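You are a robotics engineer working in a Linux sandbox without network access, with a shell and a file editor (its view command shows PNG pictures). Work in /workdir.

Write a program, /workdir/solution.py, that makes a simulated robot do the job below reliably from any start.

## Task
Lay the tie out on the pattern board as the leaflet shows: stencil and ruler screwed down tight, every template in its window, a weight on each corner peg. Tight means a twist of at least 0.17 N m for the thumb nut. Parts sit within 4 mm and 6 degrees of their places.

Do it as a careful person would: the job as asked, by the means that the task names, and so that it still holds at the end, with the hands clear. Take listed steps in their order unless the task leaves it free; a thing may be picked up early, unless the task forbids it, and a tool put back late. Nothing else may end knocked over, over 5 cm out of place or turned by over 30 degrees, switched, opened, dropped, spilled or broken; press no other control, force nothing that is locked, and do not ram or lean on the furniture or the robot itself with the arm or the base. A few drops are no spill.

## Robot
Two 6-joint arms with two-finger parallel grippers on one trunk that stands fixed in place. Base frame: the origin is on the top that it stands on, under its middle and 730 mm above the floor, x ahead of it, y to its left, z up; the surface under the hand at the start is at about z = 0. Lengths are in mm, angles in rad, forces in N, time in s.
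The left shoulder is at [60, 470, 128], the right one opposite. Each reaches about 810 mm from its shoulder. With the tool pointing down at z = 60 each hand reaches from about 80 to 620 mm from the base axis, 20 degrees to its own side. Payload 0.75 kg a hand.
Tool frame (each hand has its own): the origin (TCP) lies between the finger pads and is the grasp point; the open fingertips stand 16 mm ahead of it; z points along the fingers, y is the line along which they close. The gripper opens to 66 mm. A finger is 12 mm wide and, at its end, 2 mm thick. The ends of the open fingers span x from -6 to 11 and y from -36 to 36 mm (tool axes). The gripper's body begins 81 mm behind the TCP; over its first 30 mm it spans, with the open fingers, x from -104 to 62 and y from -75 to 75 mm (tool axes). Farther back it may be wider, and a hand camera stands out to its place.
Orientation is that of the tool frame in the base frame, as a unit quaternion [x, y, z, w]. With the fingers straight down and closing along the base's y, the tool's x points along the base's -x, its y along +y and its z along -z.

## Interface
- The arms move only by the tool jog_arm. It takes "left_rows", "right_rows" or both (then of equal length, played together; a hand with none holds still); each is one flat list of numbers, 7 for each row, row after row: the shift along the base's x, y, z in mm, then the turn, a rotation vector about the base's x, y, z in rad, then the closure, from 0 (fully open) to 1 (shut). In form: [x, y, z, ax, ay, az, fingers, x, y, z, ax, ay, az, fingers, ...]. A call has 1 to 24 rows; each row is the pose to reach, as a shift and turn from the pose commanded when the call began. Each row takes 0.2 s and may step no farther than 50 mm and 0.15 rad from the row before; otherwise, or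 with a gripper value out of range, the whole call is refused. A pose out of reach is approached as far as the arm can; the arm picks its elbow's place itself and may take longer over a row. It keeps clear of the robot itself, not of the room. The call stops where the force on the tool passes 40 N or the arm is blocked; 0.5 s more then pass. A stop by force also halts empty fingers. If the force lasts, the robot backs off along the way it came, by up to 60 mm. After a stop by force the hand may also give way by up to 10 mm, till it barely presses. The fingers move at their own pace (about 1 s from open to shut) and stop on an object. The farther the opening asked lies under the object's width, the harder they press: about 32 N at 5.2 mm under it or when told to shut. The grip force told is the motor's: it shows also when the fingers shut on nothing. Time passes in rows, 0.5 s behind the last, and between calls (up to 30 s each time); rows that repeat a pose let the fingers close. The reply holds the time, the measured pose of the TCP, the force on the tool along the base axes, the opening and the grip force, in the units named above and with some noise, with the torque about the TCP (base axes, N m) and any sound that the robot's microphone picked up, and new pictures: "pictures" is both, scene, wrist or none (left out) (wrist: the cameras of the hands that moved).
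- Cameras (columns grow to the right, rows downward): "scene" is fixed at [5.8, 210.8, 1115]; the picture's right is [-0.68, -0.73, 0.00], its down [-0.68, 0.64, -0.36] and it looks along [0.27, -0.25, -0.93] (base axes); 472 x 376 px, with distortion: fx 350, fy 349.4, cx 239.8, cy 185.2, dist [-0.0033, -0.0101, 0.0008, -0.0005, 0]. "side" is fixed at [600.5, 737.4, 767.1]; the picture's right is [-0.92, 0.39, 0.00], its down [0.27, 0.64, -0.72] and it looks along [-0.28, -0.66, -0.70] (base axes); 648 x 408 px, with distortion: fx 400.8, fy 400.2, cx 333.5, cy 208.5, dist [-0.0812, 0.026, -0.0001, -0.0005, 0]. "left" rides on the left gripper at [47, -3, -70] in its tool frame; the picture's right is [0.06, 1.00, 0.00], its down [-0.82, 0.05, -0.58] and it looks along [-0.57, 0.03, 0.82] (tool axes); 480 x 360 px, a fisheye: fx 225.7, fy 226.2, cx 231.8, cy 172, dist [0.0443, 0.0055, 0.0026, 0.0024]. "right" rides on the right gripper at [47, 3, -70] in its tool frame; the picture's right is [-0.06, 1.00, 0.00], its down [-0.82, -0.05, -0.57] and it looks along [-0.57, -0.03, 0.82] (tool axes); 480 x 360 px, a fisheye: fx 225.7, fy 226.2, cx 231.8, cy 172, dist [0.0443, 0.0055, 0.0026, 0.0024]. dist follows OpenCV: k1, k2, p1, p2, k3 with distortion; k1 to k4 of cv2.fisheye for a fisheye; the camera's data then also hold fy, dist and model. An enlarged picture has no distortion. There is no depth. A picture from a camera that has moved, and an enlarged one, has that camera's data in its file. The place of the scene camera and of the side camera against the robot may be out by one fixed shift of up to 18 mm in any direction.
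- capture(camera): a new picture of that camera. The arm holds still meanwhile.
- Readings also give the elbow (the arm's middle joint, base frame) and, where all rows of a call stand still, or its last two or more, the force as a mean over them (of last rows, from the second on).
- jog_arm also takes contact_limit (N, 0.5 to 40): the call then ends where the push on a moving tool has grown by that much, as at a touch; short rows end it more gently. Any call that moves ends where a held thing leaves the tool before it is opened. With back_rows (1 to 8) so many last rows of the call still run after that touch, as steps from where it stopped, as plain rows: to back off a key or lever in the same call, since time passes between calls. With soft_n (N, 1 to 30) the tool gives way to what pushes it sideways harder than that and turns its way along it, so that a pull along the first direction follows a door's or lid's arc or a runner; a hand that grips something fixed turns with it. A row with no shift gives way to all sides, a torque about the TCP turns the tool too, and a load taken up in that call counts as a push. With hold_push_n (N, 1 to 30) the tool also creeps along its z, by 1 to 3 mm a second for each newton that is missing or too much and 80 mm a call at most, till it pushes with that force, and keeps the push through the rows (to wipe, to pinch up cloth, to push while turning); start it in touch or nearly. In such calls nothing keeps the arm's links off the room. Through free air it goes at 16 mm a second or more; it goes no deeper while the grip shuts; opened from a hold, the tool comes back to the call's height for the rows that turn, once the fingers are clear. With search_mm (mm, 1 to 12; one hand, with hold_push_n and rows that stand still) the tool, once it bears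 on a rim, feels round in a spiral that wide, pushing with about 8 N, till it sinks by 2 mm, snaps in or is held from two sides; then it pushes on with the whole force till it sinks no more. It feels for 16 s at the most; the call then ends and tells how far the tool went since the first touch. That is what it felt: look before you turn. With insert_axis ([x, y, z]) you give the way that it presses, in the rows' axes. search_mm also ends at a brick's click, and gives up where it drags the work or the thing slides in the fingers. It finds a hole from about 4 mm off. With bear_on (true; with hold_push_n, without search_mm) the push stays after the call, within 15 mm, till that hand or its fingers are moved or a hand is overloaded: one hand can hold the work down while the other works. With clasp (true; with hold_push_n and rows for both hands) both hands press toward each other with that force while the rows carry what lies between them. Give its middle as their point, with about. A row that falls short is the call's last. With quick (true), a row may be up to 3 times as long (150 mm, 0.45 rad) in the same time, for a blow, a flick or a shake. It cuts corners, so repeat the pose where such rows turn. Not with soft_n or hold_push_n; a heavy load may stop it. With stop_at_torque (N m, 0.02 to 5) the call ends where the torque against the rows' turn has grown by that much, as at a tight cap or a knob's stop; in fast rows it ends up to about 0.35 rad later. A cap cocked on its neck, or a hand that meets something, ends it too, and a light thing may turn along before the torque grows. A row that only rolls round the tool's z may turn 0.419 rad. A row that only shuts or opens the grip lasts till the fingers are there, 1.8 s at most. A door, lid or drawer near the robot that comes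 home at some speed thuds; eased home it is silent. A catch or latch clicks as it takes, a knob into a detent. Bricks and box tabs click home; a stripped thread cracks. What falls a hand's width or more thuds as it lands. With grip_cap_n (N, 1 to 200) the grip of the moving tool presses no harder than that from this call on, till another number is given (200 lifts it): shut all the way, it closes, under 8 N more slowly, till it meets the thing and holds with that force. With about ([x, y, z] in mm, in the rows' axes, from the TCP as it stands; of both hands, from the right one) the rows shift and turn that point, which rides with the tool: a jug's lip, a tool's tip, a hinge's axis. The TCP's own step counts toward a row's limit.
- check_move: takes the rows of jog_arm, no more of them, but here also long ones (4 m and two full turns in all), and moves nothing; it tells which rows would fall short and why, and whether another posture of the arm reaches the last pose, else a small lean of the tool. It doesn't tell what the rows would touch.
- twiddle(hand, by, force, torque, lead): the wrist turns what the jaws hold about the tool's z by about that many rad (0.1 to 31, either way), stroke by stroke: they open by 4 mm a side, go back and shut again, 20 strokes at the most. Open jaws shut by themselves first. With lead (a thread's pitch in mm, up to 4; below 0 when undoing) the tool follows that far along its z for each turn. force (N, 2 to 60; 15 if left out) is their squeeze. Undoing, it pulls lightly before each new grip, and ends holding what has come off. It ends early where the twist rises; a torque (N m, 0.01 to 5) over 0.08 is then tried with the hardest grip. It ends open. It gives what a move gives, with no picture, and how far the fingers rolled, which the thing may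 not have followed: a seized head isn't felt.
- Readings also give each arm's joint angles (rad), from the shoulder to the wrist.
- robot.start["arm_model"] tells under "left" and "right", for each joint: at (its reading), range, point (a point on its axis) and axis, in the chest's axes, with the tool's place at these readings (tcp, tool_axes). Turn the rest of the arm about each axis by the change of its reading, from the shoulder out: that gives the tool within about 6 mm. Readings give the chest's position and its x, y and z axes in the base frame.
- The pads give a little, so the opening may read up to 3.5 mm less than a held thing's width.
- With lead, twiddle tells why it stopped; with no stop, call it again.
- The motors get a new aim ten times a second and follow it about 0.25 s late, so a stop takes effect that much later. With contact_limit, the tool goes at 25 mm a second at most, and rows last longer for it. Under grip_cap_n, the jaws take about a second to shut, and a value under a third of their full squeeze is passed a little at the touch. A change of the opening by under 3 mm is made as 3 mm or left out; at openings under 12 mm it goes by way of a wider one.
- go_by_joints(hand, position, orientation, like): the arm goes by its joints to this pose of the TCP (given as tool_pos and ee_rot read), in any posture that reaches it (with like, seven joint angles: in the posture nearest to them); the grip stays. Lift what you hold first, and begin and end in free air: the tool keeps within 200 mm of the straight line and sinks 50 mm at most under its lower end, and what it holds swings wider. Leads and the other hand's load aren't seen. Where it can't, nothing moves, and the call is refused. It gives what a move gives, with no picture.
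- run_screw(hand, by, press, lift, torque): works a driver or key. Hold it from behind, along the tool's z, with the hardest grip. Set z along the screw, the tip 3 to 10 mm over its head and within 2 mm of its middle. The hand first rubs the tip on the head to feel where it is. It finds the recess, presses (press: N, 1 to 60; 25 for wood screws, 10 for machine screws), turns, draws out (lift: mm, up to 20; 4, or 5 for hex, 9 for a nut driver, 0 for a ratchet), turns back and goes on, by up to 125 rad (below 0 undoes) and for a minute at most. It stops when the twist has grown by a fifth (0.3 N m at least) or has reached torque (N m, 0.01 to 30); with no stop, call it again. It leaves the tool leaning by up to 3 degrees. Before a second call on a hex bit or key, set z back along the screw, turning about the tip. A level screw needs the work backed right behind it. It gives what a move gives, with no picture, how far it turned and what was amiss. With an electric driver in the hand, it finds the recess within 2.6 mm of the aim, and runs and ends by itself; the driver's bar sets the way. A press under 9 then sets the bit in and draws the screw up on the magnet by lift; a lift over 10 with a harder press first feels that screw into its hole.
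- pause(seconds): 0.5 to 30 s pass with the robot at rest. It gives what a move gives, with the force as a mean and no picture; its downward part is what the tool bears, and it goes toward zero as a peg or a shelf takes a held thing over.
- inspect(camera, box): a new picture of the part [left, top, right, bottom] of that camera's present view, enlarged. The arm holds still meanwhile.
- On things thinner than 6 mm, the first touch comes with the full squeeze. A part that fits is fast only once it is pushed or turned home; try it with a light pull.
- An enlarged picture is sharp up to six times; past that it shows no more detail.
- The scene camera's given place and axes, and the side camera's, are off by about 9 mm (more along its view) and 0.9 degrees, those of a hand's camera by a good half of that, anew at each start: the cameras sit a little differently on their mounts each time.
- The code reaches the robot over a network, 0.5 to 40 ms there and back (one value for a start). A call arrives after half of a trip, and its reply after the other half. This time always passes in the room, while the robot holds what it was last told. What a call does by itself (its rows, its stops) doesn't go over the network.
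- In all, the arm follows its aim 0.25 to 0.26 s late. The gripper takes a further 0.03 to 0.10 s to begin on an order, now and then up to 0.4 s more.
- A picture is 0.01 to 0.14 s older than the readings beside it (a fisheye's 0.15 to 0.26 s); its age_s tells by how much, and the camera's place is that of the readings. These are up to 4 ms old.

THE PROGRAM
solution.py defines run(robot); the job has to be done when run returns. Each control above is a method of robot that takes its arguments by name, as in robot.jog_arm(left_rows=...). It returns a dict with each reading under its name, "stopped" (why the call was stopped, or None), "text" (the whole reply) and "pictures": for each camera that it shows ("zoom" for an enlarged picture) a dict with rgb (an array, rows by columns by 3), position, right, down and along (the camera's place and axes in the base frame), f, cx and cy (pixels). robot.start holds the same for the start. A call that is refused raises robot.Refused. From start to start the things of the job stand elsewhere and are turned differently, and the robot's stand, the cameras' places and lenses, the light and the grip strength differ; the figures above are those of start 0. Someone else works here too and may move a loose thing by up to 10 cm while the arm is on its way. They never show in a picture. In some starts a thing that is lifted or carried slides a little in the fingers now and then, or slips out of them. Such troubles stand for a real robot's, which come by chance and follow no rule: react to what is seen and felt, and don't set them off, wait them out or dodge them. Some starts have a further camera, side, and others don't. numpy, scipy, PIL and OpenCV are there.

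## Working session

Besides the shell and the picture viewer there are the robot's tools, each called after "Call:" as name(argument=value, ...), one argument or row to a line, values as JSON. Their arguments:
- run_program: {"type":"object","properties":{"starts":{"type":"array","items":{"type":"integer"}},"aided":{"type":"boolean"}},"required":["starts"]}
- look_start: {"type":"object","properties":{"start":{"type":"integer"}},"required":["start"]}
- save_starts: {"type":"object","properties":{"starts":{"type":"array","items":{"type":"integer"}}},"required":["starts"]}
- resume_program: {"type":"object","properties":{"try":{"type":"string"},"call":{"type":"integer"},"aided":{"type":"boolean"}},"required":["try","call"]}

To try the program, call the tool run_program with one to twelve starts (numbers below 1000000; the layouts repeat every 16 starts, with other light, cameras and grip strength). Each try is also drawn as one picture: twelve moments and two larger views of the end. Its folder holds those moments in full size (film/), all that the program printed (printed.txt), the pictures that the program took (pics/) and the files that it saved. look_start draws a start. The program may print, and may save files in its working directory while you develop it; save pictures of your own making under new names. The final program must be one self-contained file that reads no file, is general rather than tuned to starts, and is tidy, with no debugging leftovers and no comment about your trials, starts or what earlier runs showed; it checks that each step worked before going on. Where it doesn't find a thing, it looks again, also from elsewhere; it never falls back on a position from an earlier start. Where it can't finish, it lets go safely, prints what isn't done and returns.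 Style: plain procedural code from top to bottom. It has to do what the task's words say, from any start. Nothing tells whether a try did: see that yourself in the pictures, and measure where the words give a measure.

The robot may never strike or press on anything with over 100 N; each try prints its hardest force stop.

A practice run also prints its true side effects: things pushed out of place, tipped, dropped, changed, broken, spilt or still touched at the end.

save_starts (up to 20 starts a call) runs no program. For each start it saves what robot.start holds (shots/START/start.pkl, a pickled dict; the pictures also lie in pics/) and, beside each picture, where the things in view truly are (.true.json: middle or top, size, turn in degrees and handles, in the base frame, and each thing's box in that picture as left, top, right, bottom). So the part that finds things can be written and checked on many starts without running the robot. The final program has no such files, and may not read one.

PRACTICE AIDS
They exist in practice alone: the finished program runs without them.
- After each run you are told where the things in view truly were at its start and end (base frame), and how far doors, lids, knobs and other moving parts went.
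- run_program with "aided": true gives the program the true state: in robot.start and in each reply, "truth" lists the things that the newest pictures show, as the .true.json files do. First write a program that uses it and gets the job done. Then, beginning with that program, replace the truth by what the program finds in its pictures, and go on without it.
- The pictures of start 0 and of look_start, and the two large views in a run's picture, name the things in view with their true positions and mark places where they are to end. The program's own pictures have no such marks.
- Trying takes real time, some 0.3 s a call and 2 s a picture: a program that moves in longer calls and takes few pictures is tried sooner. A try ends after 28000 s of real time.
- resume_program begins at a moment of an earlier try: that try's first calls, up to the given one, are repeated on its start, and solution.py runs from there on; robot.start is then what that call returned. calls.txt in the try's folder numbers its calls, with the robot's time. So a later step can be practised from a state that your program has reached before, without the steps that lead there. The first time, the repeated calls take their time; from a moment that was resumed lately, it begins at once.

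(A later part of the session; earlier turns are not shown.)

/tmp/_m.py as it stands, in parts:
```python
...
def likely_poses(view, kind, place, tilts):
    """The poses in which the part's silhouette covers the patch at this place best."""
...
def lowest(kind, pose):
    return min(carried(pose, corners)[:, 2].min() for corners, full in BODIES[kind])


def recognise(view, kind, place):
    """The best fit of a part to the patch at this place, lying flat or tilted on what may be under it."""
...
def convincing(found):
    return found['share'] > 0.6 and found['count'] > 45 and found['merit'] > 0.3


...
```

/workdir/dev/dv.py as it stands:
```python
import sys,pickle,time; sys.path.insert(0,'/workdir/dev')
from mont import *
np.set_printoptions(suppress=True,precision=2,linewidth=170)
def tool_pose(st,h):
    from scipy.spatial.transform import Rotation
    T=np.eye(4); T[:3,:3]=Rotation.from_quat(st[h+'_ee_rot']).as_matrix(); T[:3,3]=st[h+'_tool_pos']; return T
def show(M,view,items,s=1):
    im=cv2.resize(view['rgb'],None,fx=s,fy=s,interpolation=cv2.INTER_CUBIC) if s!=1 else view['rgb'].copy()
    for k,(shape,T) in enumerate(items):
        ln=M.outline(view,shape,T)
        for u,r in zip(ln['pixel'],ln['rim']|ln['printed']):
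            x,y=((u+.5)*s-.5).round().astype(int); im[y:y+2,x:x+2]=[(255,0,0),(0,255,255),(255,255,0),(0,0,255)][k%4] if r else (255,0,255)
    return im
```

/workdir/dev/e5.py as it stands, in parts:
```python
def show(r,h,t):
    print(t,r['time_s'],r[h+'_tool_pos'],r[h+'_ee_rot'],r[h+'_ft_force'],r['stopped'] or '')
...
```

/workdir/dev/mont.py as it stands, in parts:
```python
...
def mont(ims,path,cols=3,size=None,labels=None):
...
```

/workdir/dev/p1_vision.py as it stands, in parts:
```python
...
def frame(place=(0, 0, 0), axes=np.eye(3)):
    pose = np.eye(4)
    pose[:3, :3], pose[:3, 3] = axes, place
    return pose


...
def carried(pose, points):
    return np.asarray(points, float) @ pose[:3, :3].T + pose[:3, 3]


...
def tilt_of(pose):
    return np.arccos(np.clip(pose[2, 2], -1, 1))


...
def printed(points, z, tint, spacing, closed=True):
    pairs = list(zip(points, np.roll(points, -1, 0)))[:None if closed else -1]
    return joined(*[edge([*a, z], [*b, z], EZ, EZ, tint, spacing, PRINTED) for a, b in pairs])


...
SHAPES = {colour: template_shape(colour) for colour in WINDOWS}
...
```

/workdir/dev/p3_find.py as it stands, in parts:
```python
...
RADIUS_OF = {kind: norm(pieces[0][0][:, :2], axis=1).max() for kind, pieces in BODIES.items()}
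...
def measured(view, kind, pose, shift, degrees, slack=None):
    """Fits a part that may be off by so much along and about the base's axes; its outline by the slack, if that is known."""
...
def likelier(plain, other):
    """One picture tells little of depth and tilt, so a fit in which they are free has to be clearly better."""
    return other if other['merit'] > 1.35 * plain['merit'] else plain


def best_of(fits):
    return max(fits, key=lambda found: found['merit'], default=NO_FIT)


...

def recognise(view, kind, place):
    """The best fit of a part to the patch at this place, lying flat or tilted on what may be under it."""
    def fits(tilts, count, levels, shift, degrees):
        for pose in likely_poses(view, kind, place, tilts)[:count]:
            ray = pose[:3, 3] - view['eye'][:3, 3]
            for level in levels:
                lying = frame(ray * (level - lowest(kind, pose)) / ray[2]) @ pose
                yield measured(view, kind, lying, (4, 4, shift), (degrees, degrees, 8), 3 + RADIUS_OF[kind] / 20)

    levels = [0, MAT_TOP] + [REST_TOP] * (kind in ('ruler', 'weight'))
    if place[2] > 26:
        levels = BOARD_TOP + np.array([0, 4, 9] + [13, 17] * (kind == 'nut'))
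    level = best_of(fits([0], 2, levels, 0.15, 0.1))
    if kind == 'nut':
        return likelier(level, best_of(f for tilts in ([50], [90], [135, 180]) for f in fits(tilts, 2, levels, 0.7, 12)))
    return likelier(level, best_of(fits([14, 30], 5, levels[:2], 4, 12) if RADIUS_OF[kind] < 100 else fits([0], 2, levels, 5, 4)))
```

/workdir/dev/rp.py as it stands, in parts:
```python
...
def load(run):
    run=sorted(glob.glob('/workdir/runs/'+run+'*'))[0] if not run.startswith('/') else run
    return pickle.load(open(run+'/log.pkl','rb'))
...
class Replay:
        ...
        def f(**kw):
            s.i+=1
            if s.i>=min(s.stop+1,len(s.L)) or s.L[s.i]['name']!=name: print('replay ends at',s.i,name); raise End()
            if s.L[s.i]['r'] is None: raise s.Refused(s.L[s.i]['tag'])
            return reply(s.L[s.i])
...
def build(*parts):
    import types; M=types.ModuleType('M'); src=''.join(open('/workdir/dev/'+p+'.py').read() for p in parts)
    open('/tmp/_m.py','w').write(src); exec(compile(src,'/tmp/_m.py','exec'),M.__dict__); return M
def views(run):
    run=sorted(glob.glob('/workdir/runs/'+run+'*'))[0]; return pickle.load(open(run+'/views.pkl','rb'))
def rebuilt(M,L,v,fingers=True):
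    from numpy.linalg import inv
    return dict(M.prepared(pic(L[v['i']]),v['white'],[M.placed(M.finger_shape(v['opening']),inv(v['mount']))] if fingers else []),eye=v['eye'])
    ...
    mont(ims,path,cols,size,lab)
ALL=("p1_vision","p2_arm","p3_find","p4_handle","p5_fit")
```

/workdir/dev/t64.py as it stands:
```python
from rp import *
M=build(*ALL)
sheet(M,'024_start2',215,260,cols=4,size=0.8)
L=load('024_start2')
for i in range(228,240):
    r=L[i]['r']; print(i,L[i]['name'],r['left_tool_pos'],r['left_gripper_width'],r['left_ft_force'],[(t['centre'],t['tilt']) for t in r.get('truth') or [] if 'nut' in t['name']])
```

```bash
cd /workdir; sed -i "s/r\['left_tool_pos'\],r\['left_gripper_width'\],r\['left_ft_force'\]/r.get('left_tool_pos'),r.get('left_gripper_width'),r.get('left_ft_force')/; s/range(228,240)/range(220,240)/" dev/t64.py; python3 dev/t64.py
```

```text
220 jog_arm [185.7, 361.2, 80.5] 41.3 [1.0, 0.3, 1.6] [([177.0, 364.0, 11.0], 54), ([133.0, 351.0, 8.0], 0)]
221 inspect None None None [([177.0, 364.0, 11.0], 54), ([133.0, 351.0, 8.0], 0)]
222 jog_arm [193.2, 362.2, 42.2] 41.3 [0.6, -1.3, 0.5] [([177.0, 364.0, 11.0], 54), ([133.0, 351.0, 8.0], 0)]
223 jog_arm [184.1, 362.3, 24.3] 41.3 [0.3, 0.3, 2.0] [([177.0, 364.0, 11.0], 54), ([133.0, 351.0, 8.0], 0)]
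224 jog_arm [183.8, 362.3, 23.8] 23.4 [0.8, 0.7, 5.0] [([177.0, 364.0, 11.0], 54), ([133.0, 351.0, 8.0], 0)]
225 jog_arm [183.9, 361.3, 49.2] 23.4 [1.1, 0.0, -3.0] [([178.0, 363.0, 37.0], 54), ([133.0, 351.0, 8.0], 0)]
226 jog_arm [183.4, 361.5, 87.8] 23.4 [0.5, 0.5, -2.1] [([177.0, 363.0, 75.0], 54), ([133.0, 351.0, 8.0], 0)]
227 jog_arm [399.9, 283.9, 86.2] 23.4 [-3.7, 0.5, -0.7] [([391.0, 280.0, 76.0], 38), ([133.0, 351.0, 8.0], 0)]
228 jog_arm [400.0, 283.7, 43.7] 23.4 [1.5, 0.6, 0.8] [([391.0, 280.0, 34.0], 38), ([133.0, 351.0, 8.0], 0)]
229 inspect None None None [([391.0, 280.0, 34.0], 38), ([133.0, 351.0, 8.0], 0)]
230 jog_arm [400.6, 282.9, 34.2] 23.4 [-3.3, 0.4, -0.1] [([392.0, 279.0, 24.0], 37), ([133.0, 351.0, 8.0], 0)]
231 jog_arm [401.9, 282.3, 29.2] 23.4 [-0.6, -0.2, -0.2] [([393.0, 278.0, 19.0], 38), ([133.0, 351.0, 8.0], 0)]
232 jog_arm [401.9, 282.4, 29.3] 23.4 [-0.4, 0.3, -0.8] [([393.0, 278.0, 19.0], 38), ([133.0, 351.0, 8.0], 0)]
233 jog_arm [401.9, 282.5, 29.3] 37.4 [0.0, 0.0, -0.6] [([392.0, 278.0, 19.0], 43), ([133.0, 351.0, 8.0], 0)]
234 jog_arm [412.0, 289.5, 44.1] 37.4 [-2.9, -0.2, -1.2] [([392.0, 278.0, 19.0], 43), ([133.0, 351.0, 8.0], 0)]
235 jog_arm [409.6, 290.7, 128.4] 37.4 [0.0, 0.7, -1.3] [([392.0, 278.0, 19.0], 43), ([133.0, 351.0, 8.0], 0)]
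236 jog_arm [410.0, 290.5, 129.5] 65.5 [1.3, 0.2, -1.7] [([392.0, 278.0, 19.0], 43), ([133.0, 351.0, 8.0], 0)]
237 capture None None None [([392.0, 278.0, 19.0], 43), ([133.0, 351.0, 8.0], 0)]
238 inspect None None None [([392.0, 278.0, 19.0], 43), ([133.0, 351.0, 8.0], 0)]
239 go_by_joints [409.9, 290.1, 130.2] 65.5 [-3.3, 0.5, -1.2] [([392.0, 278.0, 19.0], 43), ([133.0, 351.0, 8.0], 0)]
```

```bash
cd /workdir; cat > dev/t65.py <<'E'
# regression of recognise on logged close-ups
from rp import *
from numpy.linalg import inv,norm
import re
M=build(*ALL)
NAME={'red':'knot','blue':'upper','yellow':'middle','purple':'lower','orange':'tip','teal':'collar','pink':'collar','nut':'nut','weight':'weight','stencil':'stencil','ruler':'ruler'}
kinds=sys.argv[1].split(',')
log=[]
_l=M.likelier
def lk(a,b): log.append((a,b)); return _l(a,b)
M.likelier=lk
for run in sys.argv[2:]:
    L=load(run); V={v['i']:v for v in views(run)}
    dz=0.8 if int(run[:3])<=24 else 0
    for line in open(glob.glob('/workdir/runs/'+run+'*')[0]+'/printed.txt'):
        m=re.match(r'\[(\d+)\] (spot|locate) (\w+) (.*)',line)
        if not m or not(m[3] in kinds or kinds==['t'] and m[3] in M.WINDOWS): continue
        i,kind=int(m[1]),m[3]
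        if i not in V: continue
        vec=[np.array(x.split(),float) for x in re.findall(r'\[([^\]]*)\]',m[4])]
        place=vec[0] if m[2]=='spot' else vec[0]-vec[1]+[0,0,10 if kind=='nut' else 5]
        w=rebuilt(M,L,V[i]); w['eye']=M.frame((0,0,dz))@w['eye']
        log.clear(); f=M.recognise(w,kind,place+[0,0,dz])
        tr=sorted([t for t in L[i]['r'].get('truth') or [] if NAME[kind] in t['name']],key=lambda t:norm(np.array(t['centre'])-place))
        t=tr[0] if tr else None
        print(run[1:],i,m[2],kind,' | '.join('%.2f %3d %.2f z%.1f t%.0f'%(g['share'],g['count'],g['merit'],M.lowest(kind,g['pose']),np.degrees(M.tilt_of(g['pose']))) for g in (log[-1] if log else [f]) if 'pose' in g),'=> %.0f'%np.degrees(M.tilt_of(f['pose'])),'OK' if M.convincing(f) else 'no',t and (t['centre'][2],t['tilt'],round(norm((t['centre']-place)[:2]))))
E
python3 dev/t65.py nut 024_start2 024_start7 024_start0 024_start14 > /tmp/a.txt 2>&1 & python3 dev/t65.py weight 024_start2 024_start7 024_start0 024_start14 > /tmp/b.txt 2>&1; wait; cat /tmp/a.txt /tmp/b.txt
```

```text
24_start2 104 spot nut 1.00  80 0.50 z0.1 t0 | 0.56  93 0.34 z8.0 t180 => 0 OK (8.0, 0, 1)
24_start2 105 spot nut 0.31  25 0.20 z-0.0 t0 | 0.86 105 0.51 z0.3 t53 => 53 OK (11.0, 54, 4)
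24_start2 221 locate nut 0.23  18 0.13 z-0.1 t0 | 0.41  52 0.26 z6.8 t54 => 54 no (11.0, 54, 5)
24_start2 238 spot nut 0.24  19 0.18 z-0.0 t0 | 0.80  98 0.45 z10.4 t43 => 43 OK (19.0, 43, 5)
24_start2 242 locate nut 0.62  50 0.36 z9.1 t0 | 0.53  62 0.36 z3.5 t25 => 0 OK (19.0, 43, 6)
24_start2 246 locate nut 0.20  16 0.14 z0.0 t0 | 0.81  96 0.40 z9.9 t43 => 43 OK (19.0, 43, 6)
24_start2 250 locate nut 0.55  44 0.37 z9.2 t0 | 0.50  59 0.32 z2.9 t26 => 0 no (19.0, 43, 6)
24_start2 254 locate nut 0.21  17 0.16 z9.1 t0 | 0.83 100 0.41 z9.8 t43 => 43 OK (19.0, 43, 6)
24_start2 258 locate nut 0.61  49 0.41 z9.2 t0 | 0.45  52 0.31 z2.9 t25 => 0 OK (19.0, 43, 6)
24_start2 262 locate nut 0.16  13 0.13 z-0.0 t0 | 0.81  95 0.41 z9.8 t43 => 43 OK (19.0, 43, 6)
24_start2 266 locate nut 0.61  49 0.38 z9.3 t0 | 0.50  59 0.35 z2.7 t29 => 0 OK (19.0, 43, 6)
24_start2 270 locate nut 0.19  15 0.13 z9.0 t0 | 0.80  96 0.39 z10.1 t43 => 43 OK (19.0, 43, 6)
24_start2 274 locate nut 0.54  43 0.33 z9.1 t0 | 0.61  68 0.42 z4.6 t25 => 0 no (19.0, 43, 6)
24_start2 278 spot nut 0.68  54 0.32 z9.1 t0 | 0.72  87 0.35 z10.4 t43 => 0 OK (19.0, 43, 3)
24_start7 104 spot nut 0.96  77 0.56 z0.0 t0 | 0.72  78 0.41 z5.9 t173 => 0 OK (8.0, 0, 3)
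24_start7 105 spot nut 0.19  15 0.12 z9.0 t0 | 0.77 108 0.49 z0.2 t90 => 90 OK (12.0, 90, 5)
24_start7 216 locate nut 0.99  79 0.44 z0.0 t0 | 0.36  57 0.21 z-1.2 t156 => 0 OK (8.0, 0, 3)
24_start7 308 locate nut 0.25  20 0.13 z9.0 t0 | 0.66  93 0.49 z-0.2 t90 => 90 OK (12.0, 90, 11)
24_start7 325 spot nut 0.80  64 0.49 z9.3 t0 | 0.40  48 0.26 z2.6 t41 => 0 OK (17.0, 0, 6)
24_start7 330 locate nut 0.81  65 0.45 z9.4 t0 | 0.69  74 0.42 z7.5 t18 => 0 OK (17.0, 0, 5)
24_start7 351 locate nut 0.81  65 0.40 z0.2 t0 | 0.45  55 0.25 z5.9 t172 => 0 OK (8.0, 0, 2)
24_start0 104 spot nut 0.99  79 0.48 z0.1 t0 | 0.56  94 0.35 z8.6 t180 => 0 OK (8.0, 0, 3)
24_start0 105 spot nut 0.97  78 0.65 z9.1 t0 | 0.47  57 0.26 z9.4 t49 => 0 OK (17.0, 0, 4)
24_start0 205 locate nut 0.86  69 0.41 z0.2 t0 | 0.29  35 0.17 z0.1 t48 => 0 OK (8.0, 0, 2)
24_start0 307 locate nut 0.96  77 0.53 z9.1 t0 | 0.61  66 0.44 z10.1 t170 => 0 OK (17.0, 0, 2)
24_start0 330 locate nut 0.85  68 0.38 z0.2 t0 | 0.45  74 0.23 z6.4 t178 => 0 OK (8.0, 0, 6)
24_start14 104 spot nut 0.84  67 0.42 z0.0 t0 | 0.43  71 0.25 z7.6 t179 => 0 OK (8.0, 0, 2)
24_start14 105 spot nut 1.00  80 0.66 z9.1 t0 | 0.45  52 0.29 z2.5 t37 => 0 OK (17.0, 0, 1)
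24_start14 182 locate nut 0.94  75 0.41 z0.1 t0 | 0.51  62 0.25 z-1.0 t165 => 0 OK (8.0, 0, 2)
24_start14 278 locate nut 1.00  80 0.56 z9.1 t0 | 0.66  71 0.48 z12.0 t176 => 0 OK (17.0, 0, 2)
24_start14 300 locate nut 0.95  76 0.40 z0.1 t0 | 0.50  60 0.25 z-1.5 t166 => 0 OK (8.0, 0, 2)
24_start2 97 spot weight 0.70  75 0.54 z16.9 t0 | 0.89  74 0.69 z8.5 t18 => 0 OK (20.0, 0, 10)
24_start2 116 spot weight 0.91 100 0.72 z17.0 t0 | 0.91 100 0.72 z16.8 t0 => 0 OK (20.0, 0, 2)
24_start2 117 spot weight 0.84  89 0.59 z16.7 t0 | 0.92  89 0.71 z5.9 t18 => 0 OK (20.0, 0, 5)
24_start2 118 spot weight 0.69  96 0.51 z16.9 t0 | 0.72 102 0.58 z14.6 t0 => 0 OK (20.0, 0, 1)
24_start7 97 spot weight 0.89  78 0.69 z17.1 t0 | 1.00  88 0.80 z12.7 t12 => 0 OK (20.0, 0, 9)
24_start7 116 spot weight 0.86  71 0.70 z17.0 t0 | 0.99  83 0.80 z13.7 t5 => 0 OK (20.0, 0, 7)
24_start7 117 spot weight 0.76 100 0.54 z16.9 t0 | 0.77  89 0.59 z11.4 t2 => 0 OK (20.0, 0, 7)
24_start7 118 spot weight 0.11  14 0.10 z17.0 t0 | 0.16  18 0.14 z-2.4 t27 => 27 no (20.0, 0, 6)
24_start7 123 spot weight 0.02   2 0.03 z9.0 t0 | 0.08   9 0.06 z0.2 t31 => 31 no (20.0, 0, 163)
24_start7 127 spot weight 0.21  11 0.17 z9.0 t0 | 0.38  10 0.35 z-2.4 t31 => 31 no (20.0, 0, 17)
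24_start7 128 spot weight 0.05   7 0.03 z-0.0 t0 | 0.05   7 0.02 z4.7 t19 => 0 no (20.0, 0, 162)
24_start7 156 spot weight 0.68  93 0.52 z16.9 t0 | 0.78 106 0.60 z14.9 t1 => 0 OK (20.0, 0, 5)
24_start7 1466 locate weight 0.78  95 0.55 z16.8 t0 | 0.76  95 0.62 z16.8 t1 => 0 OK (20.0, 0, 2)
24_start7 1490 locate weight 0.77  94 0.56 z16.7 t0 | 0.79  94 0.59 z16.0 t0 => 0 OK (20.0, 0, 4)
24_start7 1513 locate weight 0.77  94 0.52 z16.6 t0 | 0.77  94 0.59 z15.9 t1 => 0 OK (20.0, 0, 5)
24_start7 1535 locate weight 0.78  95 0.47 z-0.2 t0 | 0.77  94 0.51 z-0.5 t1 => 0 OK (3.0, 0, 2)
24_start7 1563 locate weight 0.70  86 0.52 z16.7 t0 | 0.80  98 0.62 z15.7 t2 => 0 OK (20.0, 0, 5)
24_start7 1567 spot weight 0.75  89 0.55 z16.7 t0 | 0.85 101 0.65 z15.2 t2 => 0 OK (20.0, 0, 5)
24_start7 1570 locate weight 0.70  85 0.51 z16.7 t0 | 0.77  94 0.60 z15.6 t1 => 0 OK (20.0, 0, 6)
24_start7 1574 spot weight 0.79  94 0.56 z16.8 t0 | 0.85 101 0.65 z15.6 t2 => 0 OK (20.0, 0, 5)
24_start7 1577 locate weight 0.63  77 0.50 z16.6 t0 | 0.81  99 0.59 z15.3 t1 => 0 OK (20.0, 0, 6)
24_start7 1581 spot weight 0.78  93 0.55 z16.8 t0 | 0.84 100 0.64 z15.3 t2 => 0 OK (20.0, 0, 6)
24_start7 1584 locate weight 0.78  95 0.51 z16.7 t0 | 0.80  97 0.57 z15.7 t1 => 0 OK (20.0, 0, 6)
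24_start7 1588 spot weight 0.76  91 0.54 z16.7 t0 | 0.84 100 0.64 z15.3 t2 => 0 OK (20.0, 0, 4)
24_start7 1591 locate weight 0.67  82 0.50 z16.6 t0 | 0.80  98 0.60 z15.4 t1 => 0 OK (20.0, 0, 6)
24_start7 1595 spot weight 0.76  91 0.55 z16.7 t0 | 0.83  99 0.64 z15.5 t2 => 0 OK (20.0, 0, 6)
24_start7 1598 locate weight 0.74  88 0.53 z16.6 t0 | 0.80  97 0.60 z15.6 t1 => 0 OK (20.0, 0, 6)
24_start7 1602 spot weight 0.76  90 0.55 z16.7 t0 | 0.83  99 0.63 z15.3 t1 => 0 OK (20.0, 0, 5)
24_start7 1606 spot weight 0.88 100 0.64 z16.9 t0 | 0.90  94 0.71 z8.5 t18 => 0 OK (20.0, 0, 6)
24_start7 1610 locate weight 0.70  86 0.52 z16.7 t0 | 0.80  98 0.61 z15.7 t1 => 0 OK (20.0, 0, 6)
24_start7 1614 spot weight 0.76  91 0.55 z16.7 t0 | 0.86 105 0.65 z15.3 t2 => 0 OK (20.0, 0, 5)
24_start7 1617 locate weight 0.70  86 0.52 z16.6 t0 | 0.81  99 0.61 z15.5 t1 => 0 OK (20.0, 0, 6)
24_start7 1621 spot weight 0.78  93 0.57 z16.7 t0 | 0.86 102 0.66 z15.3 t2 => 0 OK (20.0, 0, 6)
24_start7 1624 locate weight 0.75  91 0.51 z16.6 t0 | 0.79  96 0.59 z15.6 t1 => 0 OK (20.0, 0, 6)
24_start7 1628 spot weight 0.77  92 0.54 z16.7 t0 | 0.83  99 0.64 z15.4 t2 => 0 OK (20.0, 0, 4)
24_start7 1631 locate weight 0.74  90 0.52 z16.7 t0 | 0.80  98 0.61 z15.7 t1 => 0 OK (20.0, 0, 6)
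24_start7 1635 spot weight 0.70  83 0.54 z16.7 t0 | 0.84 100 0.64 z15.0 t2 => 0 OK (20.0, 0, 5)
24_start7 1639 spot weight 0.90 102 0.65 z16.9 t0 | 0.89  95 0.71 z8.4 t18 => 0 OK (20.0, 0, 5)
24_start0 97 spot weight 0.77  81 0.60 z16.9 t0 | 0.78  70 0.72 z17.3 t9 => 0 OK (20.0, 0, 3)
24_start0 117 spot weight 0.84  81 0.62 z17.1 t0 | 0.83  70 0.72 z15.1 t11 => 0 OK (20.0, 0, 3)
24_start0 118 spot weight 0.75  72 0.52 z16.9 t0 | 0.82  66 0.74 z13.2 t12 => 12 OK (20.0, 0, 4)
24_start0 119 spot weight 0.71 100 0.54 z16.9 t0 | 0.72 101 0.55 z15.6 t0 => 0 OK (20.0, 0, 10)
24_start0 735 locate weight 0.71  90 0.51 z17.0 t0 | 0.73  94 0.57 z17.7 t1 => 0 OK (20.0, 0, 4)
24_start0 762 locate weight 0.74  92 0.51 z16.7 t0 | 0.76  95 0.52 z16.2 t0 => 0 OK (20.0, 0, 8)
24_start0 786 locate weight 0.75  91 0.51 z17.0 t0 | 0.77  94 0.52 z17.1 t0 => 0 OK (20.0, 0, 7)
24_start0 808 locate weight 0.70  88 0.38 z0.2 t0 | 0.72  96 0.49 z1.7 t2 => 0 OK (3.0, 0, 6)
24_start0 835 locate weight 0.72  88 0.48 z17.2 t0 | 0.76  95 0.53 z17.7 t2 => 0 OK (20.0, 0, 8)
24_start0 844 spot weight 0.79  94 0.52 z17.2 t0 | 0.80  97 0.57 z17.7 t2 => 0 OK (20.0, 0, 6)
24_start0 848 locate weight 0.75  91 0.51 z17.1 t0 | 0.73  89 0.53 z17.6 t1 => 0 OK (20.0, 0, 7)
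24_start14 97 spot weight 0.85  69 0.67 z16.9 t0 | 0.97  71 0.84 z13.9 t10 => 0 OK (20.0, 0, 12)
24_start14 106 spot weight 0.07   8 0.06 z9.0 t0 | 0.13  13 0.09 z-1.8 t38 => 38 no (20.0, 0, 227)
24_start14 117 spot weight 0.85  71 0.71 z17.1 t0 | 0.93  78 0.79 z15.3 t6 => 0 OK (20.0, 0, 7)
24_start14 118 spot weight 0.17  19 0.13 z17.0 t0 | 0.19  20 0.15 z1.7 t26 => 0 no (20.0, 0, 9)
24_start14 119 spot weight 0.10  13 0.06 z9.0 t0 | 0.08  11 0.05 z13.5 t12 => 0 no (20.0, 0, 106)
24_start14 120 spot weight 0.70  95 0.51 z17.0 t0 | 0.75  78 0.56 z2.8 t25 => 0 OK (20.0, 0, 1)
24_start14 129 spot weight 0.76 106 0.47 z16.9 t0 | 0.70  98 0.52 z14.6 t0 => 0 OK (20.0, 0, 3)
24_start14 1081 locate weight 0.79  96 0.54 z16.8 t0 | 0.79  96 0.57 z16.6 t1 => 0 OK (20.0, 0, 1)
24_start14 1105 locate weight 0.82 100 0.58 z16.5 t0 | 0.84 102 0.62 z15.9 t0 => 0 OK (20.0, 0, 1)
24_start14 1130 locate weight 0.80  97 0.53 z16.6 t0 | 0.83 101 0.59 z15.6 t1 => 0 OK (20.0, 0, 1)
24_start14 1134 spot weight 0.79  94 0.56 z16.6 t0 | 0.86 102 0.64 z15.3 t1 => 0 OK (20.0, 0, 1)
24_start14 1138 spot weight 0.86  97 0.60 z16.8 t0 | 0.88  91 0.71 z8.4 t17 => 0 OK (20.0, 0, 2)
24_start14 1141 locate weight 0.80  98 0.53 z16.5 t0 | 0.82 100 0.59 z15.7 t1 => 0 OK (20.0, 0, 1)
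24_start14 1145 spot weight 0.79  94 0.56 z16.6 t0 | 0.84 100 0.64 z15.2 t1 => 0 OK (20.0, 0, 2)
24_start14 1148 locate weight 0.79  96 0.52 z16.5 t0 | 0.82 100 0.59 z15.5 t0 => 0 OK (20.0, 0, 2)
24_start14 1152 spot weight 0.82  98 0.55 z16.6 t0 | 0.85 101 0.63 z15.3 t1 => 0 OK (20.0, 0, 1)
24_start14 1156 spot weight 0.86  97 0.63 z16.8 t0 | 0.88  92 0.69 z8.9 t17 => 0 OK (20.0, 0, 2)
24_start14 1159 locate weight 0.80  98 0.54 z16.5 t0 | 0.83 101 0.60 z15.5 t1 => 0 OK (20.0, 0, 1)
24_start14 1163 spot weight 0.86 102 0.59 z16.6 t0 | 0.84 100 0.65 z15.5 t1 => 0 OK (20.0, 0, 1)
24_start14 1166 locate weight 0.77  94 0.54 z16.6 t0 | 0.84 102 0.61 z15.5 t0 => 0 OK (20.0, 0, 1)
24_start14 1170 spot weight 0.86 102 0.61 z16.7 t0 | 0.85 101 0.67 z15.7 t1 => 0 OK (20.0, 0, 2)
24_start14 1173 locate weight 0.76  93 0.52 z16.5 t0 | 0.83 101 0.59 z15.7 t1 => 0 OK (20.0, 0, 2)
24_start14 1177 spot weight 0.81  96 0.55 z16.6 t0 | 0.84 100 0.63 z15.4 t1 => 0 OK (20.0, 0, 1)
24_start14 1181 spot weight 0.86  97 0.60 z16.7 t0 | 0.84  98 0.68 z15.4 t1 => 0 OK (20.0, 0, 1)
24_start14 1184 locate weight 0.80  98 0.55 z16.6 t0 | 0.83 101 0.60 z15.8 t1 => 0 OK (20.0, 0, 1)
24_start14 1207 locate weight 0.78  95 0.46 z0.0 t0 | 0.74  93 0.52 z0.4 t2 => 0 OK (3.0, 0, 2)
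24_start14 1235 locate weight 0.73  87 0.54 z16.6 t0 | 0.84 103 0.64 z15.6 t1 => 0 OK (20.0, 0, 2)
24_start14 1239 spot weight 0.78  93 0.58 z16.7 t0 | 0.86 102 0.66 z15.5 t1 => 0 OK (20.0, 0, 2)
24_start14 1242 locate weight 0.70  86 0.54 z16.6 t0 | 0.80  97 0.61 z15.7 t1 => 0 OK (20.0, 0, 2)
24_start14 1246 spot weight 0.75  89 0.57 z16.7 t0 | 0.84 100 0.64 z15.4 t1 => 0 OK (20.0, 0, 2)
24_start14 1250 locate weight 0.75  92 0.53 z16.5 t0 | 0.82 100 0.60 z15.6 t1 => 0 OK (20.0, 0, 2)
24_start14 1254 spot weight 0.73  87 0.53 z16.7 t0 | 0.83 101 0.63 z15.2 t1 => 0 OK (20.0, 0, 1)
24_start14 1257 locate weight 0.75  91 0.52 z16.5 t0 | 0.83 101 0.60 z15.5 t1 => 0 OK (20.0, 0, 2)
24_start14 1261 spot weight 0.71  84 0.52 z16.7 t0 | 0.81  99 0.64 z15.1 t2 => 0 OK (20.0, 0, 2)
24_start14 1264 locate weight 0.68  83 0.52 z16.6 t0 | 0.84 102 0.60 z15.5 t1 => 0 OK (20.0, 0, 2)
24_start14 1268 spot weight 0.68  81 0.54 z16.7 t0 | 0.86 102 0.66 z15.1 t2 => 0 OK (20.0, 0, 2)
24_start14 1271 locate weight 0.71  87 0.52 z16.6 t0 | 0.81  99 0.61 z15.6 t1 => 0 OK (20.0, 0, 2)
24_start14 1275 spot weight 0.77  89 0.58 z16.7 t0 | 0.86 102 0.66 z15.4 t2 => 0 OK (20.0, 0, 1)
24_start14 1278 locate weight 0.61  74 0.50 z16.5 t0 | 0.84 103 0.61 z15.1 t1 => 0 OK (20.0, 0, 2)
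```

```bash
cd /workdir; cat > dev/t66.py <<'E'
from rp import *
from numpy.linalg import inv,norm
import re
M=build(*ALL)
ims=[];lab=[]
for a in sys.argv[3:]:
    run,i=a.split(':'); i=int(i)
    L=load(run); V={v['i']:v for v in views(run)}
    dz=0.8 if int(run[:3])<=24 else 0
    for line in open(glob.glob('/workdir/runs/'+run+'*')[0]+'/printed.txt'):
        m=re.match(r'\[(\d+)\] (spot|locate) (\w+) (.*)',line)
        if not m or int(m[1])!=i: continue
        kind=m[3]
        vec=[np.array(x.split(),float) for x in re.findall(r'\[([^\]]*)\]',m[4])]
        place=vec[0] if m[2]=='spot' else vec[0]-vec[1]+[0,0,10 if kind=='nut' else 5]
        w=rebuilt(M,L,V[i]); w['eye']=M.frame((0,0,dz))@w['eye']
        f=M.recognise(w,kind,place+[0,0,dz])
        ims.append(show(M,w,[(M.SHAPES['fallen nut' if kind=='nut' and M.tilt_of(f['pose'])>.3 else kind],inv(w['eye'])@f['pose'])])); lab.append('%s %.2f'%(a,f['share']))
mont(ims,'/workdir/v/a1.png',int(sys.argv[1]),float(sys.argv[2]),lab)
E
python3 dev/t66.py 4 1 024_start2:221 024_start2:242 024_start2:278 024_start7:330 024_start7:1577 024_start7:118 024_start14:118 024_start14:120
```

```text
(no output)
```

View /workdir/v/a1.png

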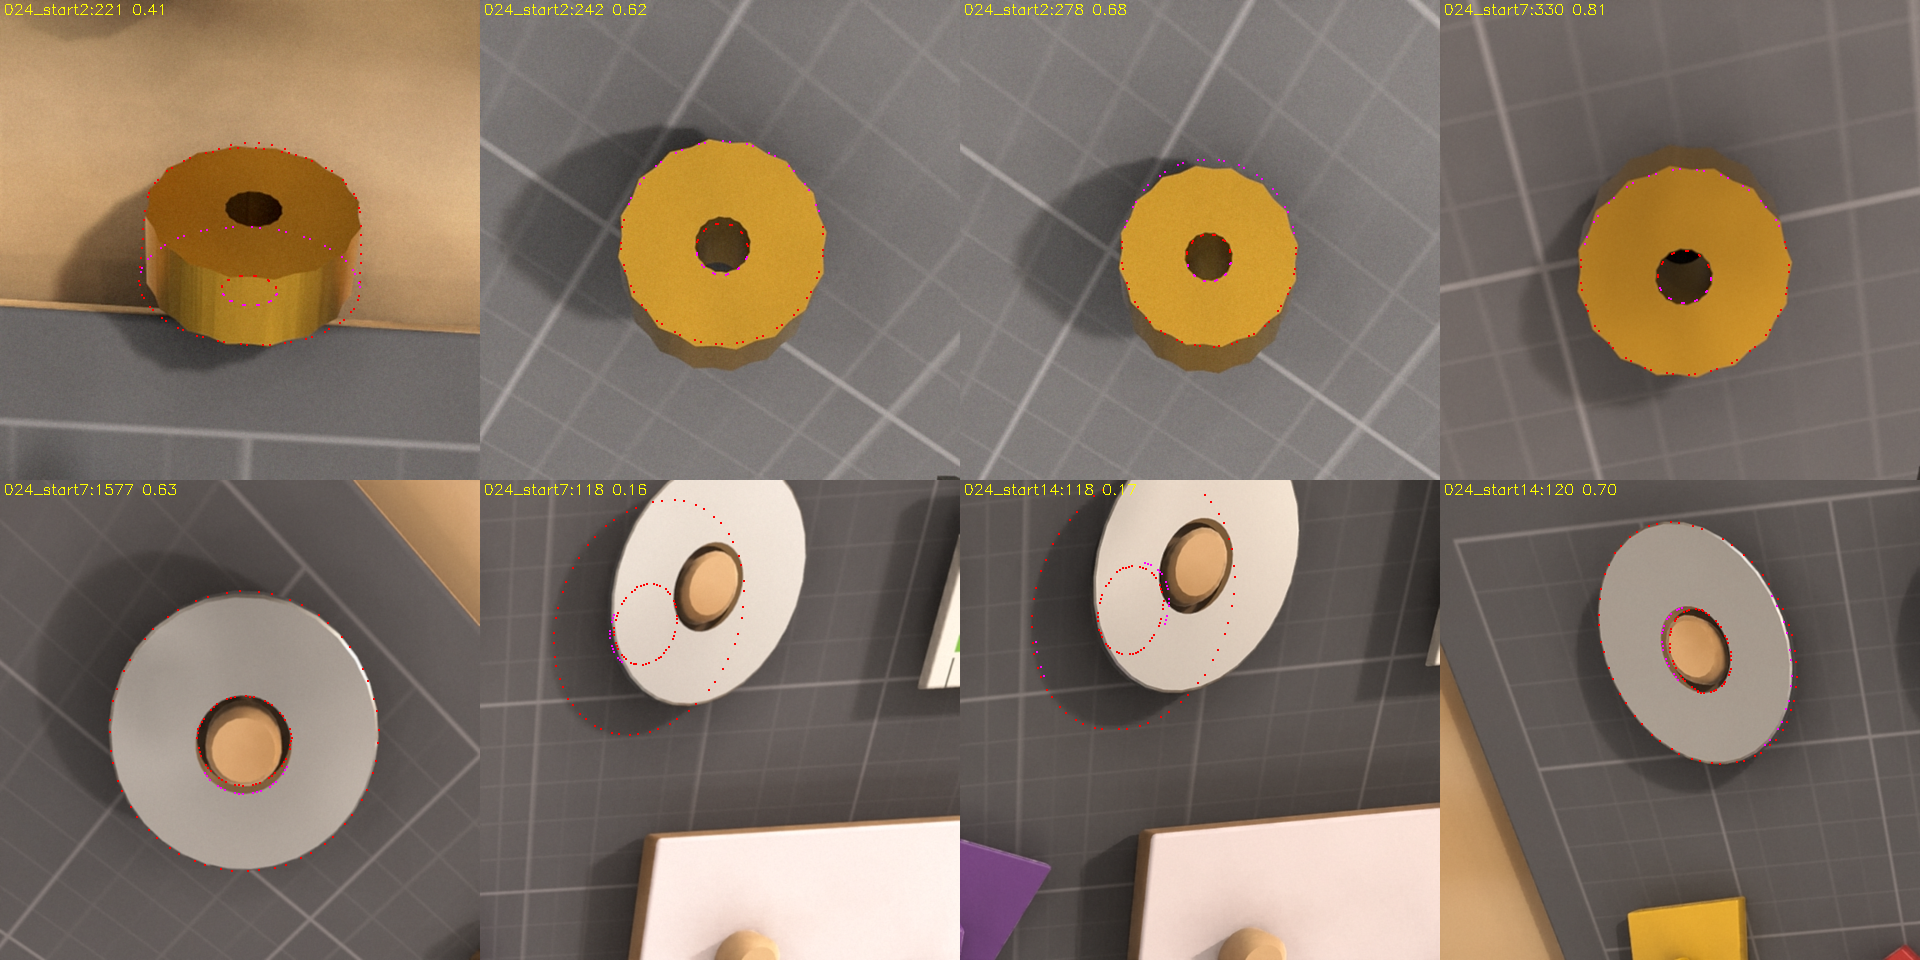

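```bash
cd /workdir; for p in p1_vision p2_arm p3_find p4_handle p5_fit p6_run; do cp dev/$p.py dev/old4_$p.py; done
python3 - <<'E'
def sub(path,a,b):
    s=open(path).read(); assert s.count(a)==1,(path,a,s.count(a)); open(path,'w').write(s.replace(a,b))
P3,P4,P5,P6=['dev/%s.py'%p for p in ('p3_find','p4_handle','p5_fit','p6_run')]
sub(P3,'''def recognise(view, kind, place):
    """The best fit of a part to the patch at this place, lying flat or tilted on what may be under it."""
''','''def recognise(view, kind, place, known=()):
    """The best fit of a part to the patch at this place, lying flat, tilted on what may be under it, or as last known."""
''')
sub(P3,'''    level = best_of(fits([0], 2, levels, 0.15, 0.1))
    if kind == 'nut':
        return likelier(level, best_of(f for tilts in ([50], [90], [135, 180]) for f in fits(tilts, 2, levels, 0.7, 12)))
    return likelier(level, best_of(fits([14, 30], 5, levels[:2], 4, 12) if RADIUS_OF[kind] < 100 else fits([0], 2, levels, 5, 4)))
''','''    level = best_of(fits([0], 2, levels, 0.15, 0.1))
    others = [measured(view, kind, pose, (3, 3, 1.5), 5) for pose in known if tilt_of(pose) > 0.1]
    if kind != 'nut':
        others += fits([14, 30], 5, levels[:2], 4, 12) if RADIUS_OF[kind] < 100 else fits([0], 2, levels, 5, 4)
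        return likelier(level, best_of(others))
    if level['share'] > 0.75:
        return level
    others += [found for tilts in ([43, 55], [90], [135, 180]) for found in fits(tilts, 6, levels, 0.7, 12)]
    return max([level, *others], key=lambda found: found['share'])
''')
E
tail -25 dev/p3_find.py; sed -i 's/f=M.recognise(w,kind,place+\[0,0,dz\])/f=M.recognise(w,kind,place+[0,0,dz]); log.append((f,))/' dev/t65.py; python3 dev/t65.py nut 024_start2 024_start7
```

```text
def lowest(kind, pose):
    return min(carried(pose, corners)[:, 2].min() for corners, full in BODIES[kind])


def recognise(view, kind, place, known=()):
    """The best fit of a part to the patch at this place, lying flat, tilted on what may be under it, or as last known."""
    def fits(tilts, count, levels, shift, degrees):
        for pose in likely_poses(view, kind, place, tilts)[:count]:
            ray = pose[:3, 3] - view['eye'][:3, 3]
            for level in levels:
                lying = frame(ray * (level - lowest(kind, pose)) / ray[2]) @ pose
                yield measured(view, kind, lying, (4, 4, shift), (degrees, degrees, 8), 3 + RADIUS_OF[kind] / 20)

    levels = [0, MAT_TOP] + [REST_TOP] * (kind in ('ruler', 'weight'))
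    if place[2] > 26:
        levels = BOARD_TOP + np.array([0, 4, 9] + [13, 17] * (kind == 'nut'))
    level = best_of(fits([0], 2, levels, 0.15, 0.1))
    others = [measured(view, kind, pose, (3, 3, 1.5), 5) for pose in known if tilt_of(pose) > 0.1]
    if kind != 'nut':
        others += fits([14, 30], 5, levels[:2], 4, 12) if RADIUS_OF[kind] < 100 else fits([0], 2, levels, 5, 4)
        return likelier(level, best_of(others))
    if level['share'] > 0.75:
        return level
    others += [found for tilts in ([43, 55], [90], [135, 180]) for found in fits(tilts, 6, levels, 0.7, 12)]
    return max([level, *others], key=lambda found: found['share'])
24_start2 104 spot nut 1.00  80 0.50 z0.1 t0 => 0 OK (8.0, 0, 1)
24_start2 105 spot nut 0.88 107 0.51 z0.9 t54 => 54 OK (11.0, 54, 4)
24_start2 221 locate nut 0.83 100 0.48 z0.2 t54 => 54 OK (11.0, 54, 5)
24_start2 238 spot nut 0.81 101 0.46 z9.9 t42 => 42 OK (19.0, 43, 5)
24_start2 242 locate nut 0.62  50 0.36 z9.1 t0 => 0 OK (19.0, 43, 6)
24_start2 246 locate nut 0.81  97 0.41 z9.5 t43 => 43 OK (19.0, 43, 6)
24_start2 250 locate nut 0.55  44 0.37 z9.2 t0 => 0 no (19.0, 43, 6)
24_start2 254 locate nut 0.81  97 0.42 z9.5 t43 => 43 OK (19.0, 43, 6)
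24_start2 258 locate nut 0.61  49 0.41 z9.2 t0 => 0 OK (19.0, 43, 6)
24_start2 262 locate nut 0.81  96 0.41 z9.3 t42 => 42 OK (19.0, 43, 6)
24_start2 266 locate nut 0.61  49 0.38 z9.3 t0 => 0 OK (19.0, 43, 6)
24_start2 270 locate nut 0.80  96 0.39 z10.4 t43 => 43 OK (19.0, 43, 6)
24_start2 274 locate nut 0.54  43 0.33 z9.1 t0 => 0 no (19.0, 43, 6)
24_start2 278 spot nut 0.70  84 0.36 z11.0 t44 => 44 OK (19.0, 43, 3)
24_start7 104 spot nut 0.96  77 0.56 z0.0 t0 => 0 OK (8.0, 0, 3)
24_start7 105 spot nut 0.77 108 0.49 z0.2 t90 => 90 OK (12.0, 90, 5)
24_start7 216 locate nut 0.99  79 0.44 z0.0 t0 => 0 OK (8.0, 0, 3)
24_start7 308 locate nut 0.66  93 0.49 z-0.2 t90 => 90 OK (12.0, 90, 11)
24_start7 325 spot nut 0.80  64 0.49 z9.3 t0 => 0 OK (17.0, 0, 6)
24_start7 330 locate nut 0.81  65 0.45 z9.4 t0 => 0 OK (17.0, 0, 5)
24_start7 351 locate nut 0.81  65 0.40 z0.2 t0 => 0 OK (8.0, 0, 2)
```

```bash
cd /workdir; cat > dev/t67.py <<'E'
from rp import *
from numpy.linalg import inv,norm
M=build(*ALL)
run='024_start2'; L=load(run); V={v['i']:v for v in views(run)}
def vw(i): w=rebuilt(M,L,V[i]); w['eye']=M.frame((0,0,.8))@w['eye']; return w
w=vw(246); k=M.recognise(w,'nut',np.array([390,281,20.]))['pose']; print(k)
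ims=[]
for i in (242,250,258,274):
    w=vw(i); f=M.measured(w,'nut',k,(3,3,1.5),5); print(i,f['share'],f['count'],f['merit'],np.degrees(M.tilt_of(f['pose'])),(f['pose']-k)[:3,3])
    ims.append(show(M,w,[(M.SHAPES['fallen nut'],inv(w['eye'])@f['pose'])]))
    for p in M.likely_poses(w,'nut',M.carried(k,(0,0,10)),[43,55]): print('   ',p[:3,2],(p-k)[:3,3])
mont(ims,'/workdir/v/a1.png',4,1)
E
python3 dev/t67.py
```

```text
[[  0.8   -0.08  -0.59 394.12]
 [ -0.16   0.92  -0.35 283.7 ]
 [  0.57   0.37   0.73  15.05]
 [  0.     0.     0.     1.  ]]
242 0.7627118644067796 90 0.4224194012385686 39.719068420755725 [-0.39 -0.13 -2.38]
    [ 0.59 -0.34  0.73] [-13.6   -1.77   3.63]
    [ 0.21 -0.79  0.57] [-11.03   1.83   4.42]
    [-0.71  0.41  0.57] [-1.67 -8.92  4.42]
    [0.59 0.34 0.73] [-13.6   -8.58   3.63]
    [0.   0.68 0.73] [ -8.61 -11.64   3.63]
    [-0.21 -0.79  0.57] [-6.87  2.51  4.42]
    [-0.58 -0.58  0.57] [-3.68 -0.58  4.42]
    [-0.82  0.    0.57] [-1.12 -5.52  4.42]
    [-0.41  0.71  0.57] [ -5.2  -11.78   4.42]
250 0.7457627118644068 88 0.42875905489803684 40.13297020669639 [-0.16  0.15 -2.41]
    [0.34 0.59 0.73] [-10.99 -10.5    3.63]
    [ 0.48 -0.48  0.73] [-13.06  -1.07   3.63]
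    [ 0.21 -0.79  0.57] [-11.03   1.83   4.42]
    [-0.71  0.41  0.57] [-1.67 -8.92  4.42]
    [ 0.68 -0.    0.73] [-14.05  -4.84   3.63]
    [-0.18  0.66  0.73] [ -6.37 -11.52   3.63]
    [-0.21 -0.79  0.57] [-6.87  2.51  4.42]
    [-0.71 -0.41  0.57] [-2.35 -1.43  4.42]
    [-0.82  0.    0.57] [-1.12 -5.52  4.42]
258 0.7288135593220338 86 0.41989790265187255 40.13396488068566 [-0.52  0.2  -2.28]
    [0.34 0.59 0.73] [-11.67 -10.5    3.63]
    [ 0.59 -0.34  0.73] [-13.6   -1.1    3.63]
    [0.66 0.18 0.73] [-14.62  -6.4    3.63]
    [-0.71  0.41  0.57] [-1.67 -8.92  4.42]
    [ 0.21 -0.79  0.57] [-11.03   2.51   4.42]
    [-0.34  0.59  0.73] [ -4.87 -10.5    3.63]
    [-0.21 -0.79  0.57] [-6.87  2.51  4.42]
    [-0.58 -0.58  0.57] [-3.68 -0.58  4.42]
    [-0.82  0.    0.57] [-1.8  -5.52  4.42]
274 0.7542372881355932 89 0.4283168542596921 39.81653553663381 [-0.02 -0.27 -2.48]
    [0.34 0.59 0.73] [-10.99 -10.5    3.63]
    [ 0.48 -0.48  0.73] [-13.06  -1.07   3.63]
    [-0.71  0.41  0.57] [-1.67 -8.92  4.42]
    [ 0.21 -0.79  0.57] [-11.03   1.83   4.42]
    [0.66 0.18 0.73] [-14.62  -6.4    3.63]
    [-0.18  0.66  0.73] [ -6.37 -11.52   3.63]
    [-0.21 -0.79  0.57] [-6.87  2.51  4.42]
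    [-0.58 -0.58  0.57] [-3.68  0.1   4.42]
    [-0.82  0.    0.57] [-1.8  -5.52  4.42]
```

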